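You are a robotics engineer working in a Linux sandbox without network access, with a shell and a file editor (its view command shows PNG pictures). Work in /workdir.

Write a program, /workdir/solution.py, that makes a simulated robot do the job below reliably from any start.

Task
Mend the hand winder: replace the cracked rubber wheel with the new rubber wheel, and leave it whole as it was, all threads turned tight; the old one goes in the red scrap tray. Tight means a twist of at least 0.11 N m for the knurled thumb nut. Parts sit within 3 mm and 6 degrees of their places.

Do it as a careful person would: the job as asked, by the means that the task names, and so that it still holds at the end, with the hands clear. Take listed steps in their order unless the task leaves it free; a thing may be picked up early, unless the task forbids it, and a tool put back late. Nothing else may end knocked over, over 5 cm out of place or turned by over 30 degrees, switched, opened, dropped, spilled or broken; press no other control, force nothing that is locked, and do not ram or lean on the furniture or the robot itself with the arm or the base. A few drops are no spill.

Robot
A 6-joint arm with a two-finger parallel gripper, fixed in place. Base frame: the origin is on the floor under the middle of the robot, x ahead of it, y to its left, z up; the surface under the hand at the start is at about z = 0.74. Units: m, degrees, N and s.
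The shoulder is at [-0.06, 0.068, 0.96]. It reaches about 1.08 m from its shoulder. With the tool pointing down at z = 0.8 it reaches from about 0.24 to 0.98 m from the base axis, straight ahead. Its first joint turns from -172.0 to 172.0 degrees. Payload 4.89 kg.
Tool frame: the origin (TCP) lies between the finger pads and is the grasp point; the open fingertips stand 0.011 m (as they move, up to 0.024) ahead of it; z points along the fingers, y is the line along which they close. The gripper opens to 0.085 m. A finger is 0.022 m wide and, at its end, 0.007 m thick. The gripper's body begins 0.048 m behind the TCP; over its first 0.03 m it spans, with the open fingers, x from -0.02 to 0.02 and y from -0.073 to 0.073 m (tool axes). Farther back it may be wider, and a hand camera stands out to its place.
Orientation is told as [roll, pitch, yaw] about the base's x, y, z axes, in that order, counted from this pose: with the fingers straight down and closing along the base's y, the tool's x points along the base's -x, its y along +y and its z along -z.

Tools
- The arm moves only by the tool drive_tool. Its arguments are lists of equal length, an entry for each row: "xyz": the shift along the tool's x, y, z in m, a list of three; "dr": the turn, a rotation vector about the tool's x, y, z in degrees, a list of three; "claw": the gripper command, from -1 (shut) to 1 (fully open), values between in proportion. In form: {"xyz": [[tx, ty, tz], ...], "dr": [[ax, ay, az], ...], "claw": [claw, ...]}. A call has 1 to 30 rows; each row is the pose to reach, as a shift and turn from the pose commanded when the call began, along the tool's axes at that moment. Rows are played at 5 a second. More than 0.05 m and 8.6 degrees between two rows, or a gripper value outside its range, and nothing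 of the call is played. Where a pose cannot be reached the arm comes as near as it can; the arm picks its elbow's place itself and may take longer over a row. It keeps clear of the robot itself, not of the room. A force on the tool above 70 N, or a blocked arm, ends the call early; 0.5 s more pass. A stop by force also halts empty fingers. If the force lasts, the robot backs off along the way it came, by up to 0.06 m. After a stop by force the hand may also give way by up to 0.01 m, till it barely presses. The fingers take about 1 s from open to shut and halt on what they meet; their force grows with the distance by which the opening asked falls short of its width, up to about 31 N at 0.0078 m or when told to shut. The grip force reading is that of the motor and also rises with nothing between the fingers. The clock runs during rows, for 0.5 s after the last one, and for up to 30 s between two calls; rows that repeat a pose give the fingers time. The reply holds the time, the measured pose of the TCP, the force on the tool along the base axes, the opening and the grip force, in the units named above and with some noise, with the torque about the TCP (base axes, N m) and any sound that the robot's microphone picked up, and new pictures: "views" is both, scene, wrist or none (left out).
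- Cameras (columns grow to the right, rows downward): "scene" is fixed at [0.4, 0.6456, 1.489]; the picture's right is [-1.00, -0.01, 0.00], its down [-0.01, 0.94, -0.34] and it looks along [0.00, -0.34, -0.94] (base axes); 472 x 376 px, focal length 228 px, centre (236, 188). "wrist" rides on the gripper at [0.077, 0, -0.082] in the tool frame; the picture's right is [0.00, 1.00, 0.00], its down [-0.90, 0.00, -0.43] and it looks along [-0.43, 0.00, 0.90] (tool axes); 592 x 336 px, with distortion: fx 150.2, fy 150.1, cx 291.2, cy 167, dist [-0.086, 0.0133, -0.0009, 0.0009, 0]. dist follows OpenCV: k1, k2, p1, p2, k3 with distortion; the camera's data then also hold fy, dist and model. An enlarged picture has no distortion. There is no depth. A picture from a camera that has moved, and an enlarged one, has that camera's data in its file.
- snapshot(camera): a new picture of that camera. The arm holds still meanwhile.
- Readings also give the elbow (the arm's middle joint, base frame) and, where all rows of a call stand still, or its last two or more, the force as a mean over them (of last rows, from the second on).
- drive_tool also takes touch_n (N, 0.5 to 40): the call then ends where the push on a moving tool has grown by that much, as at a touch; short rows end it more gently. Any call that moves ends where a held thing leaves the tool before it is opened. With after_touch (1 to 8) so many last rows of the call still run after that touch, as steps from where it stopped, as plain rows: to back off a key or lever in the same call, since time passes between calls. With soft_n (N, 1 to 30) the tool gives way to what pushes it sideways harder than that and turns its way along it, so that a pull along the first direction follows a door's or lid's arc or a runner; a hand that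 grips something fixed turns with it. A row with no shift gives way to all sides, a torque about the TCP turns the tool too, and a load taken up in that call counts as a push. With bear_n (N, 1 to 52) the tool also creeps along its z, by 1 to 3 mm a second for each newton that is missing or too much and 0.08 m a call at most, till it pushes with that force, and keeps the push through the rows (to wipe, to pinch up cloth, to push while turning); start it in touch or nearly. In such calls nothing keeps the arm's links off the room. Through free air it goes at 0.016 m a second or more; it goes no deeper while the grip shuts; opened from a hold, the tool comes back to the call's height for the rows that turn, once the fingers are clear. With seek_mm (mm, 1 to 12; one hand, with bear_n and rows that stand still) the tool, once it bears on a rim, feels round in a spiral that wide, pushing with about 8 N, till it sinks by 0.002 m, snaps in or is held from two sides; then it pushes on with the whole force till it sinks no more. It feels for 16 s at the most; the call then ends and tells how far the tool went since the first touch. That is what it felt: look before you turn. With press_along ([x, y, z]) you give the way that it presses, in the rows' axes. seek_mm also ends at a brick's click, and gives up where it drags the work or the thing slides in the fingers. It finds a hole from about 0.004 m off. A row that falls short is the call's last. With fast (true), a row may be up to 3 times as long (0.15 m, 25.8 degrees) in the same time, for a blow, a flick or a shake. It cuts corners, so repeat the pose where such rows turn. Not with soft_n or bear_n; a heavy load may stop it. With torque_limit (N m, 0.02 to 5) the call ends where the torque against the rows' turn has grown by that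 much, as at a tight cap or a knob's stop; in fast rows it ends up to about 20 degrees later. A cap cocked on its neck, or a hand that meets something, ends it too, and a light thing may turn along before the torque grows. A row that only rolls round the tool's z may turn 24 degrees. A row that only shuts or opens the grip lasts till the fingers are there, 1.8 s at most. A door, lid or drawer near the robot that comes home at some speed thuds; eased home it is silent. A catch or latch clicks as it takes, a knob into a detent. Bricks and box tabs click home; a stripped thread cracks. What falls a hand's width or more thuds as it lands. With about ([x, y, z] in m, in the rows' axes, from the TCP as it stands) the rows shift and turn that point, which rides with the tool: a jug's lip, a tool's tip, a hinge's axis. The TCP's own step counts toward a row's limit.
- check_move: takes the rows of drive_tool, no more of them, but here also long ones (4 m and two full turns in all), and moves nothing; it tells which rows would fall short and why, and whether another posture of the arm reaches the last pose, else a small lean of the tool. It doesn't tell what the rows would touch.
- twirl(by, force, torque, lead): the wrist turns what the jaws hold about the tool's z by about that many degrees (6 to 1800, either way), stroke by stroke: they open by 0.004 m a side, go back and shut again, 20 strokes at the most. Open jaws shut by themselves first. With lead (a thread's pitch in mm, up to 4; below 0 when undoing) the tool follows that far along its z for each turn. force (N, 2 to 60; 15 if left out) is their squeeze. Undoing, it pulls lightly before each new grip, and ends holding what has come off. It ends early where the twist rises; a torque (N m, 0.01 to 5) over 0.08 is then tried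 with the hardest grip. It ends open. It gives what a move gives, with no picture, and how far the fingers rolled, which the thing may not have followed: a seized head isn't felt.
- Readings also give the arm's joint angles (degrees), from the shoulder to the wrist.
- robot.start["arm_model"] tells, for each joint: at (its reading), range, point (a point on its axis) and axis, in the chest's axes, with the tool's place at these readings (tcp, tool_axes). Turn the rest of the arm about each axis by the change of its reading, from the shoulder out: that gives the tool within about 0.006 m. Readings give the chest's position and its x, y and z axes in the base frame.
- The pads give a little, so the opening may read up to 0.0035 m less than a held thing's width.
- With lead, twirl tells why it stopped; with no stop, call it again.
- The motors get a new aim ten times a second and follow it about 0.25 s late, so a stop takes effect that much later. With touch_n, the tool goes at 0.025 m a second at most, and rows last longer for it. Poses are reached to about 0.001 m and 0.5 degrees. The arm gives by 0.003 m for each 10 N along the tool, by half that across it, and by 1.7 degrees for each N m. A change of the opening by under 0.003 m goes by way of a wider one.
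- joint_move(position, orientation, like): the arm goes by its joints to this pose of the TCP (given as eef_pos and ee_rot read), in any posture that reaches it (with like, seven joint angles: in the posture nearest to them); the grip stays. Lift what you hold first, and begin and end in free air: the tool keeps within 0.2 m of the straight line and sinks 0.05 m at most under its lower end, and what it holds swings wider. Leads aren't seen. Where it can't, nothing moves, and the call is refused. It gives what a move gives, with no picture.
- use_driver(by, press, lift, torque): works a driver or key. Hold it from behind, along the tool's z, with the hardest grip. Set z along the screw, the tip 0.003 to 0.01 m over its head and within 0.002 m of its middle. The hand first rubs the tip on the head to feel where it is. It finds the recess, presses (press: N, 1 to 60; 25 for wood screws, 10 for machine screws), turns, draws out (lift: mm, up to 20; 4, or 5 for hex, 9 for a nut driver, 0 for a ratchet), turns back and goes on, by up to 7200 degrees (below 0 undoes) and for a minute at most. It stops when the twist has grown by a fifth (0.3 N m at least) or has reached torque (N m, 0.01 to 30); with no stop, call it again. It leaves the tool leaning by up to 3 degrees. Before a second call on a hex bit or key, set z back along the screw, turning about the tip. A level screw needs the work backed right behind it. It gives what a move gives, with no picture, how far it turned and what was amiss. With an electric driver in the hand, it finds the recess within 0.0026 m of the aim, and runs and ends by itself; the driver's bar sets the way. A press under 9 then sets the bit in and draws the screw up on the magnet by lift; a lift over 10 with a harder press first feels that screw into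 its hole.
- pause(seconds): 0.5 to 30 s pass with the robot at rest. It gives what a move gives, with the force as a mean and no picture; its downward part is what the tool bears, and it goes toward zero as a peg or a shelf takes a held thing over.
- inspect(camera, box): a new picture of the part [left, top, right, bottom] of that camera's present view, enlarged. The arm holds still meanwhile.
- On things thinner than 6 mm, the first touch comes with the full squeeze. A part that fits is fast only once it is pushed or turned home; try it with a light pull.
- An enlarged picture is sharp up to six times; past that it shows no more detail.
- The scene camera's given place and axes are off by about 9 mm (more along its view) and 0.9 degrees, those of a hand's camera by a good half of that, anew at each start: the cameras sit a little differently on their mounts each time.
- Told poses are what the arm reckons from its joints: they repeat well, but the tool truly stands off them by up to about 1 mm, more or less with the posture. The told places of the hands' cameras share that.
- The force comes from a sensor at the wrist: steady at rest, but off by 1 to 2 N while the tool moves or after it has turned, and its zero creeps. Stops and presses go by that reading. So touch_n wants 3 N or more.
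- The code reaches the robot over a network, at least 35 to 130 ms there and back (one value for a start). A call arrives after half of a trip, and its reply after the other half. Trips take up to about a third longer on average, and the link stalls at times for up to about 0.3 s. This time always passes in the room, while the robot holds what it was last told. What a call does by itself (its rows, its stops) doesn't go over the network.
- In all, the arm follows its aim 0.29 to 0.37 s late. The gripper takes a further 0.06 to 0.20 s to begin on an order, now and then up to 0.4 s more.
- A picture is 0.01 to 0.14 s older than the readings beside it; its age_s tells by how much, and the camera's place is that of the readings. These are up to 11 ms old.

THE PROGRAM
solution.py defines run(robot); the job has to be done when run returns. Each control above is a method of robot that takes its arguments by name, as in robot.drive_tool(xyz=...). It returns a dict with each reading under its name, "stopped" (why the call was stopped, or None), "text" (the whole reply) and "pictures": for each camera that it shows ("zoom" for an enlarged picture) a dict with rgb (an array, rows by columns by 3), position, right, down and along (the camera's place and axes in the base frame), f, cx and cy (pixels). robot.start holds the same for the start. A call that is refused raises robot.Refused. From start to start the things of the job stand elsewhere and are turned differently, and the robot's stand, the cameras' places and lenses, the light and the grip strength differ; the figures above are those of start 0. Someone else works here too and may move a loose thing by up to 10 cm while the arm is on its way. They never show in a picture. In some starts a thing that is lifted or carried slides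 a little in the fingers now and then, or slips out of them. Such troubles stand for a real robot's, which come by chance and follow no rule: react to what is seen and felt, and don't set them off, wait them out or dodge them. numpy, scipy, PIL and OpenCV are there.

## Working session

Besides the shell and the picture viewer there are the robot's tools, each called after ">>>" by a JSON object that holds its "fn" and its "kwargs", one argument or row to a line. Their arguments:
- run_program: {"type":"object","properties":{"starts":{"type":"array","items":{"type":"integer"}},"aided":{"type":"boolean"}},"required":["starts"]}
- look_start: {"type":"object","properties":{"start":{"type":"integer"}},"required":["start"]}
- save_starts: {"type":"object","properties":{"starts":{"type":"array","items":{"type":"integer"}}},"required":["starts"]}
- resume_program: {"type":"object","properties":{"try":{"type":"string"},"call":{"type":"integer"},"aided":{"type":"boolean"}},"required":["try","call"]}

Start 0 reads:
time_s: 0.0
eef_pos: [0.1681, 0.4598, 1.063]
ee_rot: [0.0, 0.0, 0.0]
ft_force: [0.0, 0.0, 0.0]
ft_torque: [0.0, 0.0, 0.0]
width: 0.0851
gripper_force: 0.0
joint angles: [60.3, -4.2, 0.0, 105.8, 101.6, 90.0, 60.3]
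elbow: [0.0381, -0.0239, 1.3841]
chest position: [0.0001, 0.0001, 0.9599]
chest axes: [[1.0, 0.0, 0.0], [0.0, 1.0, 0.0], [0.0, 0.0, 1.0]]
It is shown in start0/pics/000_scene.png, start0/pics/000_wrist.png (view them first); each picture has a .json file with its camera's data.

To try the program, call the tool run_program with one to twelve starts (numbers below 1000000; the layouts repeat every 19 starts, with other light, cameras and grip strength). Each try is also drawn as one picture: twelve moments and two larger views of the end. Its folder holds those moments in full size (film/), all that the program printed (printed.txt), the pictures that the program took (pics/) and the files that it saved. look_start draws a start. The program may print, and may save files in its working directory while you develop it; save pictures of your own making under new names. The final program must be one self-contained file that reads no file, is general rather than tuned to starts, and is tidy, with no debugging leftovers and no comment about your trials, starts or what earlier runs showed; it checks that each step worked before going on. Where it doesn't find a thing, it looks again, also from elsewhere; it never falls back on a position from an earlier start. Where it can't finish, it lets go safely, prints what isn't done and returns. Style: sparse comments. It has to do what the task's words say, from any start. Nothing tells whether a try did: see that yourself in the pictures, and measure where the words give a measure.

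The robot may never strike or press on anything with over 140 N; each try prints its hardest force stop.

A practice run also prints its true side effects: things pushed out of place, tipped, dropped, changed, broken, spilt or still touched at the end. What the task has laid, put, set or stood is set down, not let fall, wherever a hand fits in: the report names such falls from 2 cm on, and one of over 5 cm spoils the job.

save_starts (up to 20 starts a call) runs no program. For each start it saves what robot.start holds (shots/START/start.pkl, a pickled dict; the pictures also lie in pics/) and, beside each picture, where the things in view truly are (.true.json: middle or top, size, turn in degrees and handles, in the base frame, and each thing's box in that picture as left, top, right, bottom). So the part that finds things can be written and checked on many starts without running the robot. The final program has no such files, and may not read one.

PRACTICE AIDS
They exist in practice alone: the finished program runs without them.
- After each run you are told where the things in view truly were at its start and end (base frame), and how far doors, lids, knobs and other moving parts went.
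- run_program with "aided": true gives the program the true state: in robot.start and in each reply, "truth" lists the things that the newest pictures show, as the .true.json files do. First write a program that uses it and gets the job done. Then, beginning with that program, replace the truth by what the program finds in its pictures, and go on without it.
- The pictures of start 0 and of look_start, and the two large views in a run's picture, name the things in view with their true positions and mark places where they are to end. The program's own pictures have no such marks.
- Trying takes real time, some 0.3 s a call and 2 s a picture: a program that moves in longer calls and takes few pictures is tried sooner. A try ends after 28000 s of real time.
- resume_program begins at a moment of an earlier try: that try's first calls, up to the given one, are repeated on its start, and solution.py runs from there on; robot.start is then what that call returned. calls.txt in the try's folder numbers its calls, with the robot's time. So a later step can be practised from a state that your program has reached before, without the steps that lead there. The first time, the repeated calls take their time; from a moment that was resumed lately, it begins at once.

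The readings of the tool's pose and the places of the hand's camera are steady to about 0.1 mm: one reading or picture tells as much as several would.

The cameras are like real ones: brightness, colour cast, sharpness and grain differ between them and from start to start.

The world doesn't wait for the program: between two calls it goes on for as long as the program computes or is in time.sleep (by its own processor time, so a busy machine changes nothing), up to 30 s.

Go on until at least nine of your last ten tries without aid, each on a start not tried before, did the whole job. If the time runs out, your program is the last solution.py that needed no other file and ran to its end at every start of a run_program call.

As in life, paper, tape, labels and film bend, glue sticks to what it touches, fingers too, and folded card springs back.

```bash
cd /workdir; ls -laR . | head -50; cat start0/pics/*.json; nproc; free -g; python3 -c "import cv2,scipy,numpy;print(cv2.__version__,scipy.__version__,numpy.__version__)"
```

```text
.:
total 16
drwxr-xr-x  4 agent agent 4096 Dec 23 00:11 .
drwxr-xr-x 22 root  root  4096 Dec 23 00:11 ..
drwxr-xr-x  2 agent agent 4096 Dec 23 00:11 pics
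drwxr-xr-x  3 agent agent 4096 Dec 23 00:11 start0

./pics:
total 8
drwxr-xr-x 2 agent agent 4096 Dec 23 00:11 .
drwxr-xr-x 4 agent agent 4096 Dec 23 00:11 ..

./start0:
total 12
drwxr-xr-x 3 agent agent 4096 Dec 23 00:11 .
drwxr-xr-x 4 agent agent 4096 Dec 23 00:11 ..
drwxr-xr-x 2 agent agent 4096 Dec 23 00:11 pics

./start0/pics:
total 520
drwxr-xr-x 2 agent agent   4096 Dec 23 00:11 .
drwxr-xr-x 3 agent agent   4096 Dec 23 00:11 ..
-rw-r--r-- 1 agent agent    192 Jan  1  1970 000_scene.json
-rw-r--r-- 1 agent agent 252526 Jan  1  1970 000_scene.png
-rw-r--r-- 1 agent agent    273 Jan  1  1970 000_wrist.json
-rw-r--r-- 1 agent agent 261984 Jan  1  1970 000_wrist.png
{"position": [0.4, 0.6456, 1.489], "right": [-1.0, -0.0083, 0.0], "down": [-0.0078, 0.9398, -0.3415], "along": [0.0028, -0.3415, -0.9399], "f": 228.1, "cx": 236.0, "cy": 188.0, "age_s": 0.047}{"position": [0.0927, 0.4586, 1.1439], "right": [0.0001, 1.0, 0.0003], "down": [0.9035, -0.0001, 0.4285], "along": [0.4285, 0.0002, -0.9035], "f": 150.2, "cx": 291.2, "cy": 167.0, "fy": 150.1, "dist": [-0.086, 0.0133, -0.0009, 0.0009, 0], "model": "radial", "age_s": 0.034}2
               total        used        free      shared  buff/cache   available
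Mem:               3           0           3           0           0           3
Swap:              0           0           0
4.12.0 1.16.1 2.3.5
```

View /workdir/start0/pics/000_scene.png

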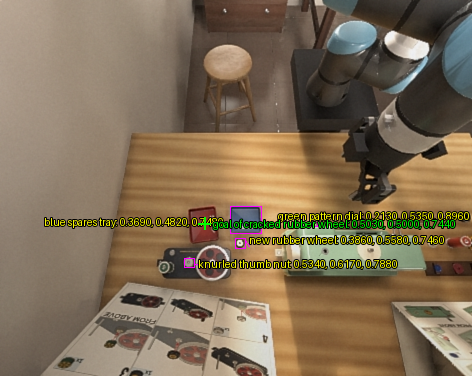

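View /workdir/start0/pics/000_wrist.png

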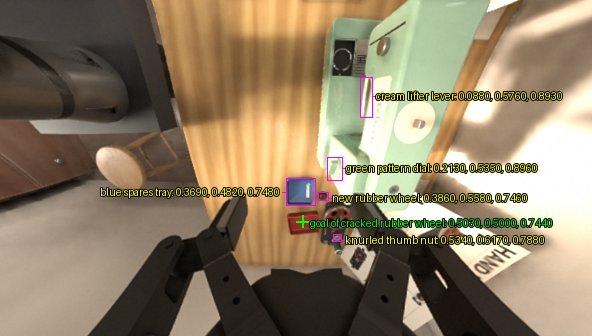

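>>> {"fn": "save_starts", "kwargs": {
  "starts": [0,1,2,3,4,5,6,7,8,9,10,11,12,13,14,15,16,17,18]
}}

```text
shots/0: start.pkl, pics/000_scene.true.json, pics/000_wrist.true.json
shots/1: start.pkl, pics/000_scene.true.json, pics/000_wrist.true.json
shots/2: start.pkl, pics/000_scene.true.json, pics/000_wrist.true.json
shots/3: start.pkl, pics/000_scene.true.json, pics/000_wrist.true.json
shots/4: start.pkl, pics/000_scene.true.json, pics/000_wrist.true.json
shots/5: start.pkl, pics/000_scene.true.json, pics/000_wrist.true.json
shots/6: start.pkl, pics/000_scene.true.json, pics/000_wrist.true.json
shots/7: start.pkl, pics/000_scene.true.json, pics/000_wrist.true.json
shots/8: start.pkl, pics/000_scene.true.json, pics/000_wrist.true.json
shots/9: start.pkl, pics/000_scene.true.json, pics/000_wrist.true.json
shots/10: start.pkl, pics/000_scene.true.json, pics/000_wrist.true.json
shots/11: start.pkl, pics/000_scene.true.json, pics/000_wrist.true.json
shots/12: start.pkl, pics/000_scene.true.json, pics/000_wrist.true.json
shots/13: start.pkl, pics/000_scene.true.json, pics/000_wrist.true.json
shots/14: start.pkl, pics/000_scene.true.json, pics/000_wrist.true.json
shots/15: start.pkl, pics/000_scene.true.json, pics/000_wrist.true.json
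shots/16: start.pkl, pics/000_scene.true.json, pics/000_wrist.true.json
shots/17: start.pkl, pics/000_scene.true.json, pics/000_wrist.true.json
shots/18: start.pkl, pics/000_scene.true.json, pics/000_wrist.true.json
```

>>> {"fn": "look_start", "kwargs": {
  "start": 1
}}

```text
time_s: 0.0
eef_pos: [0.341, -0.326, 1.0242]
ee_rot: [0.0, 0.1, 0.0]
ft_force: [0.0, 0.0, 0.0]
ft_torque: [0.0, 0.0, 0.0]
width: 0.0853
gripper_force: 0.0
joint angles: [-67.4, -9.0, 0.0, 115.7, 106.8, 90.1, -67.4]
elbow: [0.041, 0.064, 1.38]
chest position: [-0.0001, -0.0, 0.96]
chest axes: [[1.0, 0.0004, 0.0], [-0.0004, 1.0, 0.0], [0.0, 0.0, 1.0]]
pictures: runs/002_start1/pics/000_scene.png, runs/002_start1/pics/000_wrist.png
```

```bash
cd /workdir; ls shots/0 shots/0/pics; cat shots/0/pics/000_scene.true.json; echo; cat shots/0/pics/000_wrist.true.json; python3 -c "
import pickle
d=pickle.load(open('shots/0/start.pkl','rb'))
for k,v in d.items():
    if k!='pictures': print(k,':',v)
for k,v in d['pictures'].items():
    print(k,{a:(b if a!='rgb' else b.shape) for a,b in v.items()})
"
```

```text
shots/0:
pics
start.pkl

shots/0/pics:
000_scene.json
000_scene.png
000_scene.true.json
000_wrist.json
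000_wrist.png
000_wrist.true.json
{"time_s": 0.0, "things": [{"name": "new rubber wheel", "centre": [0.386, 0.558, 0.746], "size": [0.03, 0.03, 0.012], "yaw": -47.0, "tilt": 0, "foot_top_z": [0.74, 0.752], "box": [235, 238, 245, 248]}, {"name": "knurled thumb nut", "centre": [0.534, 0.617, 0.788], "size": [0.026, 0.026, 0.015], "yaw": 0.0, "tilt": 0, "foot_top_z": [0.781, 0.796], "box": [184, 258, 194, 267]}, {"name": "red scrap tray", "top": [0.503, 0.5, 0.744], "size": [0.1, 0.08], "yaw": -82.0}, {"name": "green pattern dial", "centre": [0.213, 0.535, 0.896], "handles": [[0.213, 0.53, 0.896]], "moves": "turns", "axis": [0.0, 1.0, 0.0], "pivot": [0.213, 0.542, 0.896], "now": -60.0, "shut_open": [-60.0, 60.0], "box": [300, 222, 317, 226]}, {"name": "cream lifter lever", "centre": [0.088, 0.576, 0.893], "handles": [[0.109, 0.576, 0.895]], "moves": "turns", "axis": [0.0, 1.0, 0.0], "pivot": [0.064, 0.576, 0.891], "now": 0.0, "shut_open": [0.0, 55.0]}, {"name": "blue spares tray", "centre": [0.369, 0.482, 0.748], "size": [0.1, 0.085, 0.016], "yaw": 0.0, "tilt": 0, "foot_top_z": [0.74, 0.756], "box": [230, 206, 261, 233]}]}
{"time_s": 0.0, "things": [{"name": "new rubber wheel", "centre": [0.386, 0.558, 0.746], "size": [0.03, 0.03, 0.012], "yaw": -47.0, "tilt": 0, "foot_top_z": [0.74, 0.752], "box": [318, 192, 328, 200]}, {"name": "knurled thumb nut", "centre": [0.534, 0.617, 0.788], "size": [0.026, 0.026, 0.015], "yaw": 0.0, "tilt": 0, "foot_top_z": [0.781, 0.796], "box": [333, 234, 341, 241]}, {"name": "red scrap tray", "top": [0.503, 0.5, 0.744], "size": [0.1, 0.08], "yaw": -82.0}, {"name": "green pattern dial", "centre": [0.213, 0.535, 0.896], "handles": [[0.213, 0.53, 0.896]], "moves": "turns", "axis": [0.0, 1.0, 0.0], "pivot": [0.213, 0.542, 0.896], "now": -60.0, "shut_open":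 [-60.0, 60.0], "box": [327, 157, 342, 180]}, {"name": "cream lifter lever", "centre": [0.088, 0.576, 0.893], "handles": [[0.109, 0.576, 0.895]], "moves": "turns", "axis": [0.0, 1.0, 0.0], "pivot": [0.064, 0.576, 0.891], "now": 0.0, "shut_open": [0.0, 55.0], "box": [360, 77, 372, 117]}, {"name": "blue spares tray", "centre": [0.369, 0.482, 0.748], "size": [0.1, 0.085, 0.016], "yaw": 0.0, "tilt": 0, "foot_top_z": [0.74, 0.756], "box": [286, 178, 315, 205]}]}stopped : None
text : time_s: 0.0
eef_pos: [0.1681, 0.4598, 1.063]
ee_rot: [0.0, 0.0, 0.0]
ft_force: [0.0, 0.0, 0.0]
ft_torque: [0.0, 0.0, 0.0]
width: 0.0851
gripper_force: 0.0
joint angles: [60.3, -4.2, 0.0, 105.8, 101.6, 90.0, 60.3]
elbow: [0.0381, -0.0239, 1.3841]
chest position: [0.0001, 0.0001, 0.9599]
chest axes: [[1.0, 0.0, 0.0], [0.0, 1.0, 0.0], [0.0, 0.0, 1.0]]
time_s : 0.0
eef_pos : [0.1681, 0.4598, 1.063]
ee_rot : [0.0, 0.0, 0.0]
ft_force : [0.0, 0.0, 0.0]
ft_torque : [0.0, 0.0, 0.0]
width : 0.0851
gripper_force : 0.0
joint angles : [60.3, -4.2, 0.0, 105.8, 101.6, 90.0, 60.3]
elbow : [0.0381, -0.0239, 1.3841]
chest position : [0.0001, 0.0001, 0.9599]
chest axes : [[1.0, 0.0, 0.0], [0.0, 1.0, 0.0], [0.0, 0.0, 1.0]]
arm_model : {'at': [60.3, -4.21, 0.0, 105.79, 101.6, 90.01, 60.29], 'range': [[-170.0, 170.0], [-95.0, 112.0], [0.0, 0.0], [2.0, 164.0], [-66.0, 273.0], [-170.0, 170.0], [-175.0, 175.0]], 'point': [[0.06, 0.0, 0.0], [-0.0599, 0.0684, 0.0], [-0.0599, 0.0684, 0.0], [0.0385, -0.0236, 0.4239], [0.2288, 0.31, 0.3451], [0.1184, 0.3729, 0.3451], [0.168, 0.4598, 0.2452]], 'axis': [[0.0, 0.0, 1.0], [-0.8686, 0.4955, 0.0], [0.0, 0.0, 0.0], [-0.8686, 0.4955, 0.0], [0.8686, -0.4955, 0.0], [-0.4955, -0.8686, -0.0002], [0.0002, 0.0002, -1.0]], 'slides': [False, False, False, False, False, False, False], 'tcp': [0.168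, 0.4598, 0.1031], 'tool_axes': [[-1.0, -0.0001, -0.0002], [-0.0001, 1.0, 0.0002], [0.0002, 0.0002, -1.0]]}
scene {'position': array([0.4   , 0.6456, 1.489 ]), 'right': array([-1.    , -0.0083,  0.    ]), 'down': array([-0.0078,  0.9398, -0.3415]), 'along': array([ 0.0028, -0.3415, -0.9399]), 'f': 228.1, 'cx': 236.0, 'cy': 188.0, 'age_s': 0.047, 'rgb': (376, 472, 3)}
wrist {'position': array([0.0927, 0.4586, 1.1439]), 'right': array([1.e-04, 1.e+00, 3.e-04]), 'down': array([ 9.035e-01, -1.000e-04,  4.285e-01]), 'along': array([ 4.285e-01,  2.000e-04, -9.035e-01]), 'f': 150.2, 'cx': 291.2, 'cy': 167.0, 'fy': 150.1, 'dist': array([-0.086 ,  0.0133, -0.0009,  0.0009,  0.    ]), 'model': 'radial', 'age_s': 0.034, 'rgb': (336, 592, 3)}
```

```bash
cd /workdir; mkdir -p v; python3 -c "
import pickle,numpy as np,cv2
for cam in ['scene','wrist']:
  ims=[]
  for s in range(19):
    d=pickle.load(open(f'shots/{s}/start.pkl','rb'))
    im=d['pictures'][cam]['rgb'][:,:,::-1].copy()
    if cam=='scene': print(s,d['eef_pos'],d['ee_rot'],im.shape,{a:b for a,b in d['pictures'][cam].items() if a!='rgb'})
    cv2.putText(im,str(s),(5,20),0,.7,(0,255,255),2)
    ims.append(cv2.resize(im,(472,376) if cam=='scene' else (592,336)))
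  ims.append(ims[0]*0)
  for j in range(2):
    a=ims[j*12:j*12+12]
    cv2.imwrite(f'v/{cam}{j}.png',np.vstack([np.hstack(a[i:i+4]) for i in range(0,len(a),4)]))
"
```

```text
0 [0.1681, 0.4598, 1.063] [0.0, 0.0, 0.0] (376, 472, 3) {'position': array([0.4   , 0.6456, 1.489 ]), 'right': array([-1.    , -0.0083,  0.    ]), 'down': array([-0.0078,  0.9398, -0.3415]), 'along': array([ 0.0028, -0.3415, -0.9399]), 'f': 228.1, 'cx': 236.0, 'cy': 188.0, 'age_s': 0.047}
1 [0.341, -0.326, 1.0242] [0.0, 0.1, 0.0] (376, 472, 3) {'position': array([0.2266, 0.642 , 1.3336]), 'right': array([-0.771 , -0.6369,  0.    ]), 'down': array([-0.3697,  0.4475, -0.8143]), 'along': array([ 0.5186, -0.6278, -0.5805]), 'f': 200.8, 'cx': 236.0, 'cy': 188.0, 'age_s': 0.09}
2 [0.2398, 0.3983, 1.0381] [0.0, 0.0, 0.0] (376, 472, 3) {'position': array([0.061 , 0.6478, 1.4948]), 'right': array([-0.198 , -0.9802,  0.    ]), 'down': array([-0.4756,  0.0961, -0.8744]), 'along': array([ 0.8571, -0.1731, -0.4852]), 'f': 185.8, 'cx': 236.0, 'cy': 188.0, 'age_s': 0.063}
3 [0.4335, 0.4354, 1.0213] [0.0, 0.0, 0.0] (376, 472, 3) {'position': array([0.0548, 0.6445, 1.3304]), 'right': array([-0.7584, -0.6518,  0.    ]), 'down': array([-0.5379,  0.6259, -0.5646]), 'along': array([ 0.368 , -0.4282, -0.8253]), 'f': 191.8, 'cx': 236.0, 'cy': 188.0, 'age_s': 0.083}
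4 [0.5705, 0.2613, 1.0491] [0.0, 0.0, -0.1] (376, 472, 3) {'position': array([ 0.0494, -0.4892,  1.3341]), 'right': array([0.9983, 0.0577, 0.    ]), 'down': array([ 0.0312, -0.5395, -0.8414]), 'along': array([-0.0485,  0.84  , -0.5404]), 'f': 194.1, 'cx': 236.0, 'cy': 188.0, 'age_s': 0.091}
5 [0.0435, 0.5549, 1.0802] [0.0, 0.0, -0.1] (376, 472, 3) {'position': array([0.3939, 0.4997, 1.3298]), 'right': array([-0.0366,  0.9993,  0.    ]), 'down': array([ 0.8761,  0.0321, -0.481 ]), 'along': array([-0.4807, -0.0176, -0.8767]), 'f': 159.8, 'cx': 236.0, 'cy': 188.0, 'age_s': 0.105}
6 [0.4455, 0.3439, 1.0812] [0.0, 0.0, 0.0] (376, 472, 3) {'position': array([0.0595, 0.6508, 1.3325]), 'right': array([ 0.0772, -0.997 ,  0.    ]), 'down': array([-0.6637, -0.0514, -0.7462]), 'along': array([ 0.744 ,  0.0576, -0.6657]), 'f': 217.3, 'cx': 236.0, 'cy': 188.0, 'age_s': 0.1}
7 [0.4384, 0.4184, 1.1023] [0.0, 0.0, 0.0] (376, 472, 3) {'position': array([ 0.2258, -0.6391,  1.3377]), 'right': array([ 0.8842, -0.4671,  0.    ]), 'down': array([-0.1188, -0.225 , -0.9671]), 'along': array([ 0.4517,  0.8551, -0.2544]), 'f': 216.8, 'cx': 236.0, 'cy': 188.0, 'age_s': 0.122}
8 [0.4413, 0.1725, 1.0762] [0.1, 0.0, -0.1] (376, 472, 3) {'position': array([0.058 , 0.6484, 1.3312]), 'right': array([-0.1877, -0.9822,  0.    ]), 'down': array([-0.7524,  0.1438, -0.6428]), 'along': array([ 0.6314, -0.1207, -0.766 ]), 'f': 178.8, 'cx': 236.0, 'cy': 188.0, 'age_s': 0.081}
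9 [-0.0514, 0.4316, 1.0349] [0.0, 0.0, 0.0] (376, 472, 3) {'position': array([ 0.3982, -0.4903,  1.4929]), 'right': array([0.9834, 0.1817, 0.    ]), 'down': array([ 0.1151, -0.6231, -0.7736]), 'along': array([-0.1405,  0.7608, -0.6336]), 'f': 233.4, 'cx': 236.0, 'cy': 188.0, 'age_s': 0.042}
10 [0.4199, 0.4792, 1.0322] [0.0, 0.0, 0.0] (376, 472, 3) {'position': array([ 0.2231, -0.6396,  1.3343]), 'right': array([ 0.9592, -0.2827,  0.    ]), 'down': array([-0.1478, -0.5016, -0.8524]), 'along': array([ 0.2409,  0.8176, -0.5229]), 'f': 215.0, 'cx': 236.0, 'cy': 188.0, 'age_s': 0.1}
11 [0.5248, 0.1965, 1.0128] [0.1, 0.0, -0.1] (376, 472, 3) {'position': array([0.0579, 0.4983, 1.4911]), 'right': array([-0.205 , -0.9788,  0.    ]), 'down': array([-0.7575,  0.1587, -0.6332]), 'along': array([ 0.6198, -0.1298, -0.774 ]), 'f': 200.1, 'cx': 236.0, 'cy': 188.0, 'age_s': 0.084}
12 [0.3045, -0.366, 1.0669] [0.0, 0.0, 0.0] (376, 472, 3) {'position': array([0.3959, 0.6397, 1.3345]), 'right': array([-0.9309,  0.3653,  0.    ]), 'down': array([ 0.1831,  0.4666, -0.8653]), 'along': array([-0.3161, -0.8055, -0.5012]), 'f': 200.2, 'cx': 236.0, 'cy': 188.0, 'age_s': 0.09}
13 [0.4787, 0.0755, 1.1172] [-0.1, 0.0, 0.0] (376, 472, 3) {'position': array([0.0599, 0.646 , 1.494 ]), 'right': array([-0.3762, -0.9265,  0.    ]), 'down': array([-0.5052,  0.2051, -0.8383]), 'along': array([ 0.7767, -0.3154, -0.5452]), 'f': 214.9, 'cx': 236.0, 'cy': 188.0, 'age_s': 0.096}
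14 [0.4692, 0.3829, 1.0539] [0.0, 0.1, 0.0] (376, 472, 3) {'position': array([ 0.0576, -0.6425,  1.4939]), 'right': array([ 0.7006, -0.7135,  0.    ]), 'down': array([-0.3988, -0.3916, -0.8292]), 'along': array([ 0.5917,  0.581 , -0.559 ]), 'f': 236.4, 'cx': 236.0, 'cy': 188.0, 'age_s': 0.101}
15 [0.2927, 0.338, 1.1102] [0.0, 0.0, 0.1] (376, 472, 3) {'position': array([ 0.0493, -0.6372,  1.3409]), 'right': array([0.9983, 0.059 , 0.    ]), 'down': array([ 2.0e-04, -3.4e-03, -1.0e+00]), 'along': array([-0.059 ,  0.9983, -0.0034]), 'f': 212.0, 'cx': 236.0, 'cy': 188.0, 'age_s': 0.124}
16 [0.0301, 0.5749, 1.1071] [0.0, 0.0, 0.0] (376, 472, 3) {'position': array([ 0.3941, -0.639 ,  1.3381]), 'right': array([0.8818, 0.4717, 0.    ]), 'down': array([ 0.1053, -0.1969, -0.9747]), 'along': array([-0.4598,  0.8595, -0.2233]), 'f': 214.7, 'cx': 236.0, 'cy': 188.0, 'age_s': 0.025}
17 [0.4333, 0.1878, 1.0543] [0.0, -0.1, 0.2] (376, 472, 3) {'position': array([0.2283, 0.6478, 1.3315]), 'right': array([-0.2575, -0.9663,  0.    ]), 'down': array([-0.718 ,  0.1913, -0.6693]), 'along': array([ 0.6467, -0.1723, -0.743 ]), 'f': 189.2, 'cx': 236.0, 'cy': 188.0, 'age_s': 0.09}
18 [0.2533, 0.3749, 1.1121] [-0.1, 0.0, 0.0] (376, 472, 3) {'position': array([ 0.0488, -0.6376,  1.3384]), 'right': array([0.9951, 0.0988, 0.    ]), 'down': array([ 0.0198, -0.1995, -0.9797]), 'along': array([-0.0968,  0.9749, -0.2005]), 'f': 243.9, 'cx': 236.0, 'cy': 188.0, 'age_s': 0.042}
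```

View /workdir/v/scene0.png

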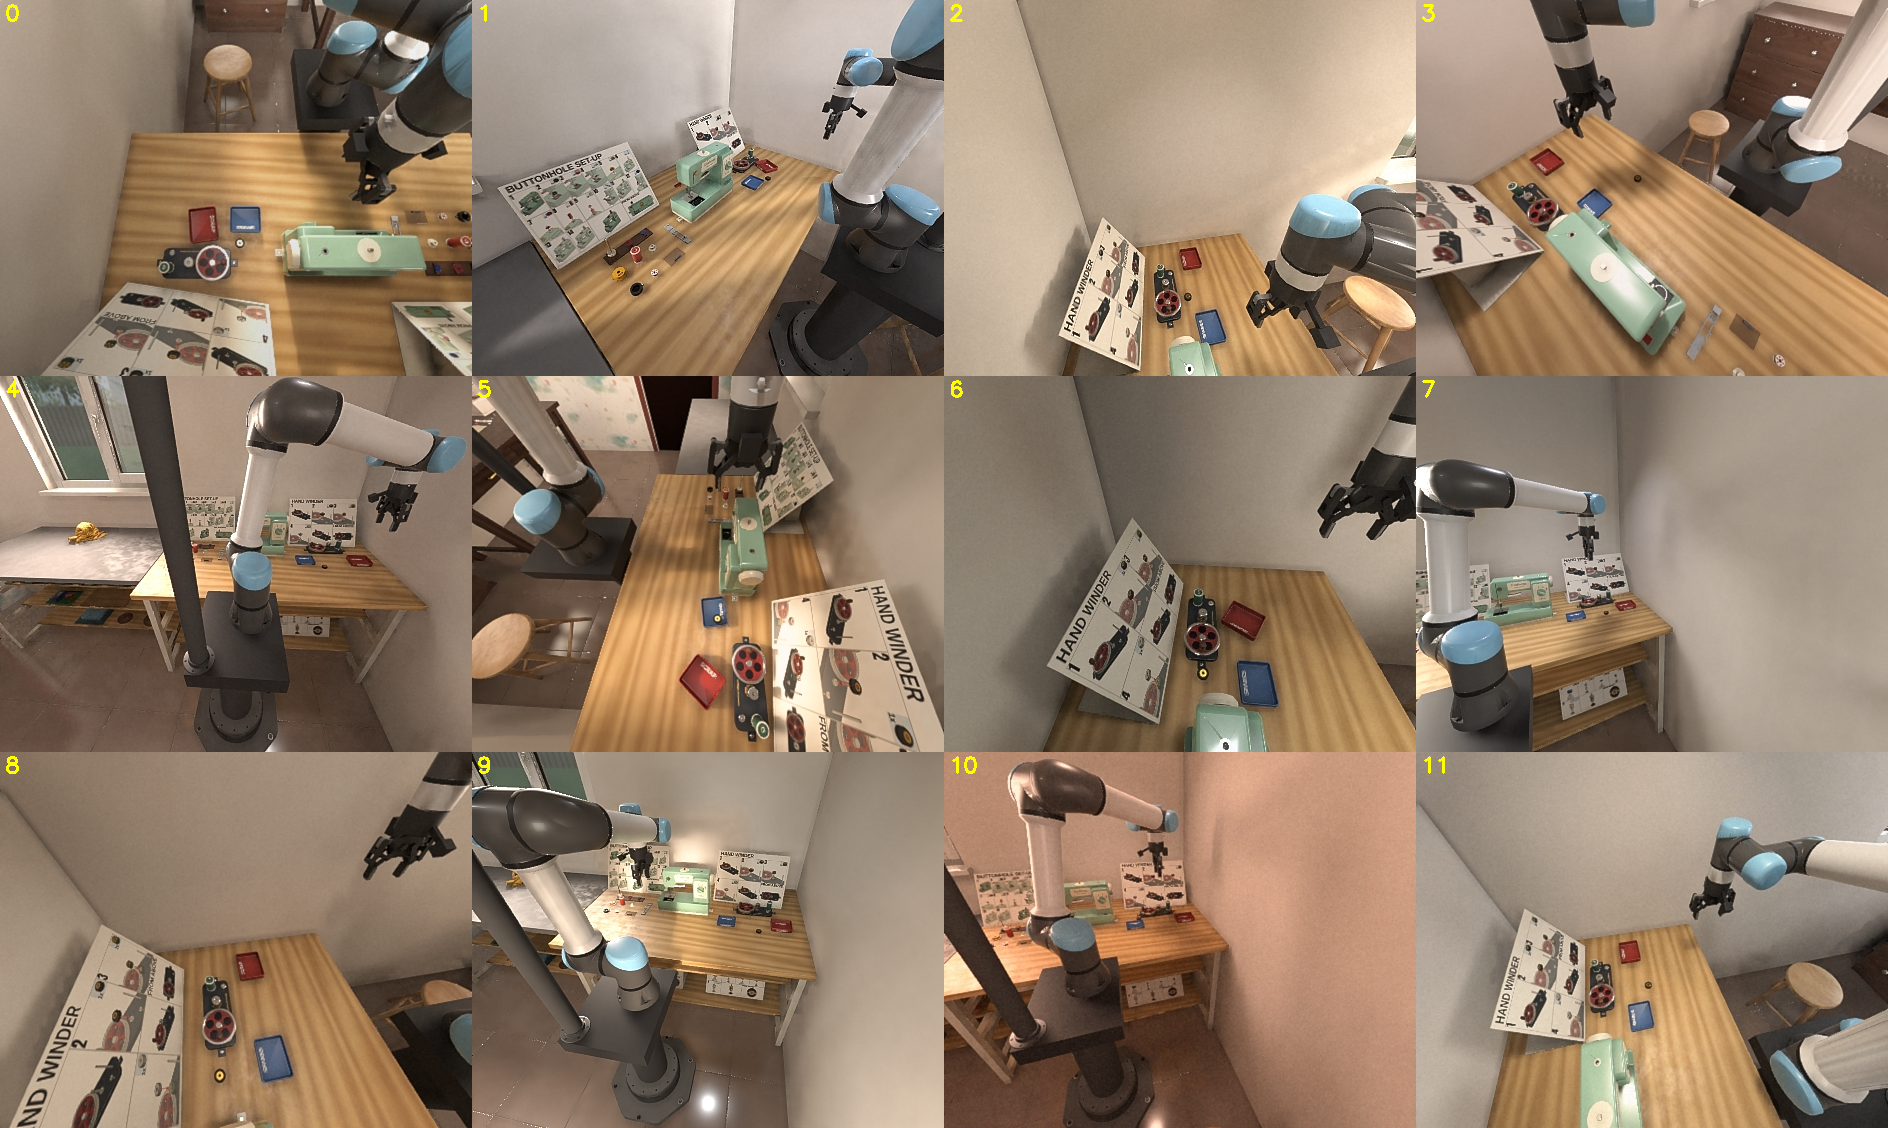

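View /workdir/v/scene1.png

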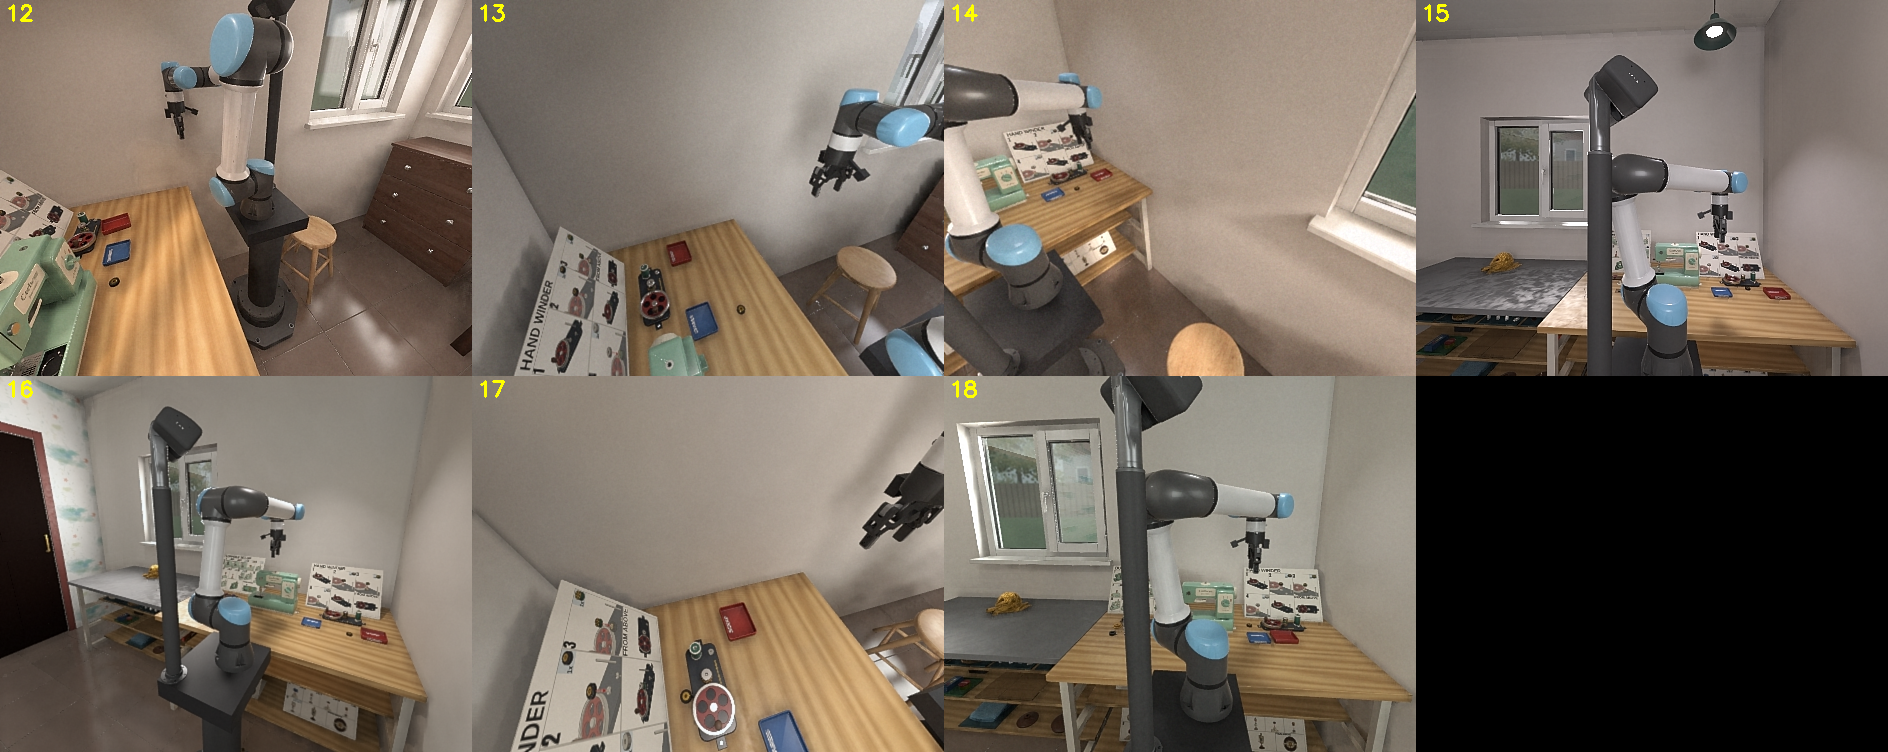

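```bash
cd /workdir; python3 -c "
import json
for s in range(19):
    T={}
    for c in ['scene','wrist']:
        for t in json.load(open(f'shots/{s}/pics/000_{c}.true.json'))['things']:
            T[t['name']]=t
    print('---',s)
    for n,t in T.items():
        if any(k in n for k in ['rubber','thumb','tray','wind','wash','crank','dial','spind']):
            print('  ',n,t.get('centre',t.get('top')),t.get('size'),t.get('yaw'),t.get('foot_top_z'),t.get('axis'))
    print('   other:',[n for n in T if not any(k in n for k in ['rubber','thumb','tray','wind','wash','crank','dial'])])
"
```

```text
--- 0
   new rubber wheel [0.386, 0.558, 0.746] [0.03, 0.03, 0.012] -47.0 [0.74, 0.752] None
   knurled thumb nut [0.534, 0.617, 0.788] [0.026, 0.026, 0.015] 0.0 [0.781, 0.796] None
   red scrap tray [0.503, 0.5, 0.744] [0.1, 0.08] -82.0 None None
   green pattern dial [0.213, 0.535, 0.896] None None None [0.0, 1.0, 0.0]
   blue spares tray [0.369, 0.482, 0.748] [0.1, 0.085, 0.016] 0.0 [0.74, 0.756] None
   other: ['cream lifter lever']
--- 1
   new rubber wheel [0.538, -0.257, 0.746] [0.03, 0.03, 0.012] 124.0 [0.74, 0.752] None
   knurled thumb nut [0.717, -0.334, 0.788] [0.026, 0.026, 0.015] -90.0 [0.781, 0.796] None
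   red scrap tray [0.602, -0.361, 0.752] [0.11, 0.09, 0.024] 154.0 [0.74, 0.764] None
   blue spares tray [0.582, -0.168, 0.748] [0.1, 0.085, 0.016] -90.0 [0.74, 0.756] None
   green pattern dial [0.635, -0.012, 0.896] None None None [1.0, 0.0, 0.0]
   other: []
--- 2
   new rubber wheel [0.487, 0.534, 0.746] [0.03, 0.03, 0.012] -27.0 [0.74, 0.752] None
   knurled thumb nut [0.534, 0.617, 0.788] [0.026, 0.026, 0.015] 0.0 [0.781, 0.796] None
   red scrap tray [0.664, 0.482, 0.744] [0.1, 0.08] 180.0 None None
   green pattern dial [0.213, 0.535, 0.896] None None None [0.0, 1.0, 0.0]
   blue spares tray [0.369, 0.482, 0.748] [0.1, 0.085, 0.016] 0.0 [0.74, 0.756] None
   winder crank [0.466, 0.617, 0.764] None None None [0.0, 0.0, 1.0]
   other: ['cream lifter lever', 'spare machine foot holder']
--- 3
   new rubber wheel [0.38, 0.353, 0.746] [0.03, 0.03, 0.012] -57.0 [0.74, 0.752] None
   knurled thumb nut [0.584, 0.667, 0.788] [0.026, 0.026, 0.015] 0.0 [0.781, 0.796] None
   cracked rubber wheel [0.584, 0.667, 0.763] [0.03, 0.03, 0.012] 0.0 [0.757, 0.769] None
   red scrap tray [0.714, 0.532, 0.752] [0.11, 0.09, 0.024] 0.0 [0.74, 0.764] None
   green pattern dial [0.263, 0.585, 0.896] None None None [0.0, 1.0, 0.0]
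   blue spares tray [0.419, 0.532, 0.748] [0.1, 0.085, 0.016] 0.0 [0.74, 0.756] None
   winder crank [0.516, 0.667, 0.764] None None None [0.0, 0.0, 1.0]
   winder reel [0.65, 0.681, 0.779] [0.03, 0.03, 0.054] 180.0 [0.752, 0.806] None
   other: ['brass bobbin']
--- 4
   new rubber wheel [0.459, 0.42, 0.746] [0.03, 0.03, 0.012] -160.0 [0.74, 0.752] None
   knurled thumb nut [0.534, 0.617, 0.788] [0.026, 0.026, 0.015] 0.0 [0.781, 0.796] None
   cracked rubber wheel [0.534, 0.617, 0.763] [0.03, 0.03, 0.012] 0.0 [0.757, 0.769] None
   red scrap tray [0.664, 0.482, 0.752] [0.11, 0.09, 0.024] 0.0 [0.74, 0.764] None
   blue spares tray [0.369, 0.482, 0.748] [0.1, 0.085, 0.016] 0.0 [0.74, 0.756] None
   other: ['brass bobbin']
--- 5
   new rubber wheel [0.293, 0.522, 0.75] [0.03, 0.03, 0.012] 115.0 [0.744, 0.756] None
   knurled thumb nut [0.484, 0.617, 0.788] [0.026, 0.026, 0.015] 0.0 [0.781, 0.796] None
   cracked rubber wheel [0.484, 0.617, 0.763] [0.03, 0.03, 0.012] 0.0 [0.757, 0.769] None
   red scrap tray [0.465, 0.48, 0.744] [0.1, 0.08] -126.0 None None
   green pattern dial [0.163, 0.535, 0.896] None None None [0.0, 1.0, 0.0]
   blue spares tray [0.268, 0.509, 0.748] [0.1, 0.085, 0.016] 8.0 [0.74, 0.756] None
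   other: ['red trip lever']
--- 6
   new rubber wheel [0.28, 0.614, 0.748] [0.03, 0.03, 0.012] -86.0 [0.74, 0.756] None
   knurled thumb nut [0.434, 0.617, 0.788] [0.026, 0.026, 0.015] 0.0 [0.781, 0.796] None
   cracked rubber wheel [0.434, 0.617, 0.763] [0.03, 0.03, 0.012] 0.0 [0.757, 0.769] None
   red scrap tray [0.445, 0.491, 0.752] [0.11, 0.09, 0.024] 58.0 [0.74, 0.764] None
   blue spares tray [0.269, 0.482, 0.748] [0.1, 0.085, 0.016] 0.0 [0.74, 0.756] None
   winder reel [0.5, 0.631, 0.779] [0.03, 0.03, 0.054] 180.0 [0.752, 0.806] None
   winder crank [0.366, 0.617, 0.764] None None None [0.0, 0.0, 1.0]
   other: ['brass bobbin']
--- 7
   new rubber wheel [0.531, 0.499, 0.746] [0.03, 0.03, 0.012] 31.0 [0.74, 0.752] None
   knurled thumb nut [0.534, 0.667, 0.788] [0.026, 0.026, 0.015] 0.0 [0.781, 0.796] None
   red scrap tray [0.664, 0.532, 0.752] [0.11, 0.09, 0.024] 0.0 [0.74, 0.764] None
   green pattern dial [0.213, 0.585, 0.896] None None None [0.0, 1.0, 0.0]
   blue spares tray [0.369, 0.532, 0.748] [0.1, 0.085, 0.016] 0.0 [0.74, 0.756] None
   winder crank [0.466, 0.667, 0.764] None None None [0.0, 0.0, 1.0]
   winder reel [0.6, 0.681, 0.779] [0.03, 0.03, 0.054] 180.0 [0.752, 0.806] None
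   other: []
--- 8
   new rubber wheel [0.103, 0.678, 0.746] [0.03, 0.03, 0.012] 140.0 [0.74, 0.752] None
   knurled thumb nut [0.284, 0.667, 0.788] [0.026, 0.026, 0.015] 0.0 [0.781, 0.796] None
   cracked rubber wheel [0.284, 0.667, 0.763] [0.03, 0.03, 0.012] 0.0 [0.757, 0.769] None
   red scrap tray [0.414, 0.532, 0.744] [0.1, 0.08] 180.0 None None
   other: ['brass bobbin']
--- 9
   new rubber wheel [0.496, 0.521, 0.746] [0.03, 0.03, 0.012] 162.0 [0.74, 0.752] None
   red scrap tray [0.614, 0.582, 0.744] [0.1, 0.08] 180.0 None None
   green pattern dial [0.163, 0.635, 0.896] None None None [0.0, 1.0, 0.0]
   other: ['cream lifter lever', 'spare machine foot holder', 'red trip lever']
--- 10
   new rubber wheel [0.3, 0.563, 0.746] [0.03, 0.03, 0.012] -149.0 [0.74, 0.752] None
   knurled thumb nut [0.434, 0.617, 0.788] [0.026, 0.026, 0.015] 0.0 [0.781, 0.796] None
   cracked rubber wheel [0.434, 0.617, 0.763] [0.03, 0.03, 0.012] 0.0 [0.757, 0.769] None
   red scrap tray [0.564, 0.482, 0.752] [0.11, 0.09, 0.024] 0.0 [0.74, 0.764] None
   winder reel [0.5, 0.631, 0.779] [0.03, 0.03, 0.054] 180.0 [0.752, 0.806] None
   winder crank [0.366, 0.617, 0.764] None None None [0.0, 0.0, 1.0]
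   blue spares tray [0.269, 0.482, 0.748] [0.1, 0.085, 0.016] 0.0 [0.74, 0.756] None
   green pattern dial [0.113, 0.535, 0.896] None None None [0.0, 1.0, 0.0]
   winder leaflet [0.444, 0.805, 0.873] [0.42, 0.193, 0.265] -6.0 [0.74, 1.005] None
   other: []
--- 11
   new rubber wheel [0.435, 0.43, 0.746] [0.03, 0.03, 0.012] -95.0 [0.74, 0.752] None
   knurled thumb nut [0.484, 0.617, 0.788] [0.026, 0.026, 0.015] 0.0 [0.781, 0.796] None
   cracked rubber wheel [0.484, 0.617, 0.763] [0.03, 0.03, 0.012] 0.0 [0.757, 0.769] None
   red scrap tray [0.614, 0.482, 0.752] [0.11, 0.09, 0.024] 0.0 [0.74, 0.764] None
   blue spares tray [0.319, 0.482, 0.748] [0.1, 0.085, 0.016] 0.0 [0.74, 0.756] None
   other: ['brass bobbin']
--- 12
   new rubber wheel [0.629, 0.114, 0.746] [0.03, 0.03, 0.012] 91.0 [0.74, 0.752] None
   knurled thumb nut [0.767, -0.184, 0.788] [0.026, 0.026, 0.015] -90.0 [0.781, 0.796] None
   red scrap tray [0.654, -0.198, 0.744] [0.1, 0.08] -170.0 None None
   other: []
--- 13
   new rubber wheel [0.404, 0.392, 0.746] [0.03, 0.03, 0.012] -110.0 [0.74, 0.752] None
   knurled thumb nut [0.584, 0.667, 0.788] [0.026, 0.026, 0.015] 0.0 [0.781, 0.796] None
   cracked rubber wheel [0.584, 0.667, 0.763] [0.03, 0.03, 0.012] 0.0 [0.757, 0.769] None
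   red scrap tray [0.714, 0.532, 0.744] [0.1, 0.08] 180.0 None None
   other: ['brass bobbin']
--- 14
   new rubber wheel [0.439, 0.551, 0.746] [0.03, 0.03, 0.012] -161.0 [0.74, 0.752] None
   knurled thumb nut [0.484, 0.717, 0.788] [0.026, 0.026, 0.015] 0.0 [0.781, 0.796] None
   cracked rubber wheel [0.484, 0.717, 0.763] [0.03, 0.03, 0.012] 0.0 [0.757, 0.769] None
   red scrap tray [0.614, 0.582, 0.752] [0.11, 0.09, 0.024] 0.0 [0.74, 0.764] None
   blue spares tray [0.319, 0.582, 0.748] [0.1, 0.085, 0.016] 0.0 [0.74, 0.756] None
   green pattern dial [0.163, 0.635, 0.896] None None None [0.0, 1.0, 0.0]
   winder crank [0.416, 0.717, 0.764] None None None [0.0, 0.0, 1.0]
   other: ['brass bobbin']
--- 15
   new rubber wheel [0.533, 0.639, 0.746] [0.03, 0.03, 0.012] 126.0 [0.74, 0.752] None
   knurled thumb nut [0.534, 0.717, 0.788] [0.026, 0.026, 0.015] 0.0 [0.781, 0.796] None
   red scrap tray [0.664, 0.582, 0.744] [0.1, 0.08] 180.0 None None
   green pattern dial [0.213, 0.635, 0.896] None None None [0.0, 1.0, 0.0]
   blue spares tray [0.369, 0.582, 0.748] [0.1, 0.085, 0.016] 0.0 [0.74, 0.756] None
   other: []
--- 16
   new rubber wheel [0.458, 0.503, 0.746] [0.03, 0.03, 0.012] 115.0 [0.74, 0.752] None
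   knurled thumb nut [0.434, 0.667, 0.788] [0.026, 0.026, 0.015] 0.0 [0.781, 0.796] None
   red scrap tray [0.564, 0.532, 0.744] [0.1, 0.08] 180.0 None None
   green pattern dial [0.113, 0.585, 0.896] None None None [0.0, 1.0, 0.0]
   blue spares tray [0.269, 0.532, 0.748] [0.1, 0.085, 0.016] 0.0 [0.74, 0.756] None
   other: ['cream lifter lever']
--- 17
   new rubber wheel [0.309, 0.678, 0.746] [0.03, 0.03, 0.012] 86.0 [0.74, 0.752] None
   knurled thumb nut [0.334, 0.617, 0.788] [0.026, 0.026, 0.015] 0.0 [0.781, 0.796] None
   cracked rubber wheel [0.334, 0.617, 0.763] [0.03, 0.03, 0.012] 0.0 [0.757, 0.769] None
   red scrap tray [0.464, 0.482, 0.752] [0.11, 0.09, 0.024] 0.0 [0.74, 0.764] None
   other: ['brass bobbin']
--- 18
   new rubber wheel [0.301, 0.616, 0.746] [0.03, 0.03, 0.012] 35.0 [0.74, 0.752] None
   knurled thumb nut [0.484, 0.617, 0.788] [0.026, 0.026, 0.015] 0.0 [0.781, 0.796] None
   red scrap tray [0.438, 0.49, 0.752] [0.11, 0.09, 0.024] -178.0 [0.74, 0.764] None
   green pattern dial [0.163, 0.535, 0.896] None None None [0.0, 1.0, 0.0]
   blue spares tray [0.319, 0.482, 0.748] [0.1, 0.085, 0.016] 0.0 [0.74, 0.756] None
   other: ['cream lifter lever', 'spare machine foot holder']
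```

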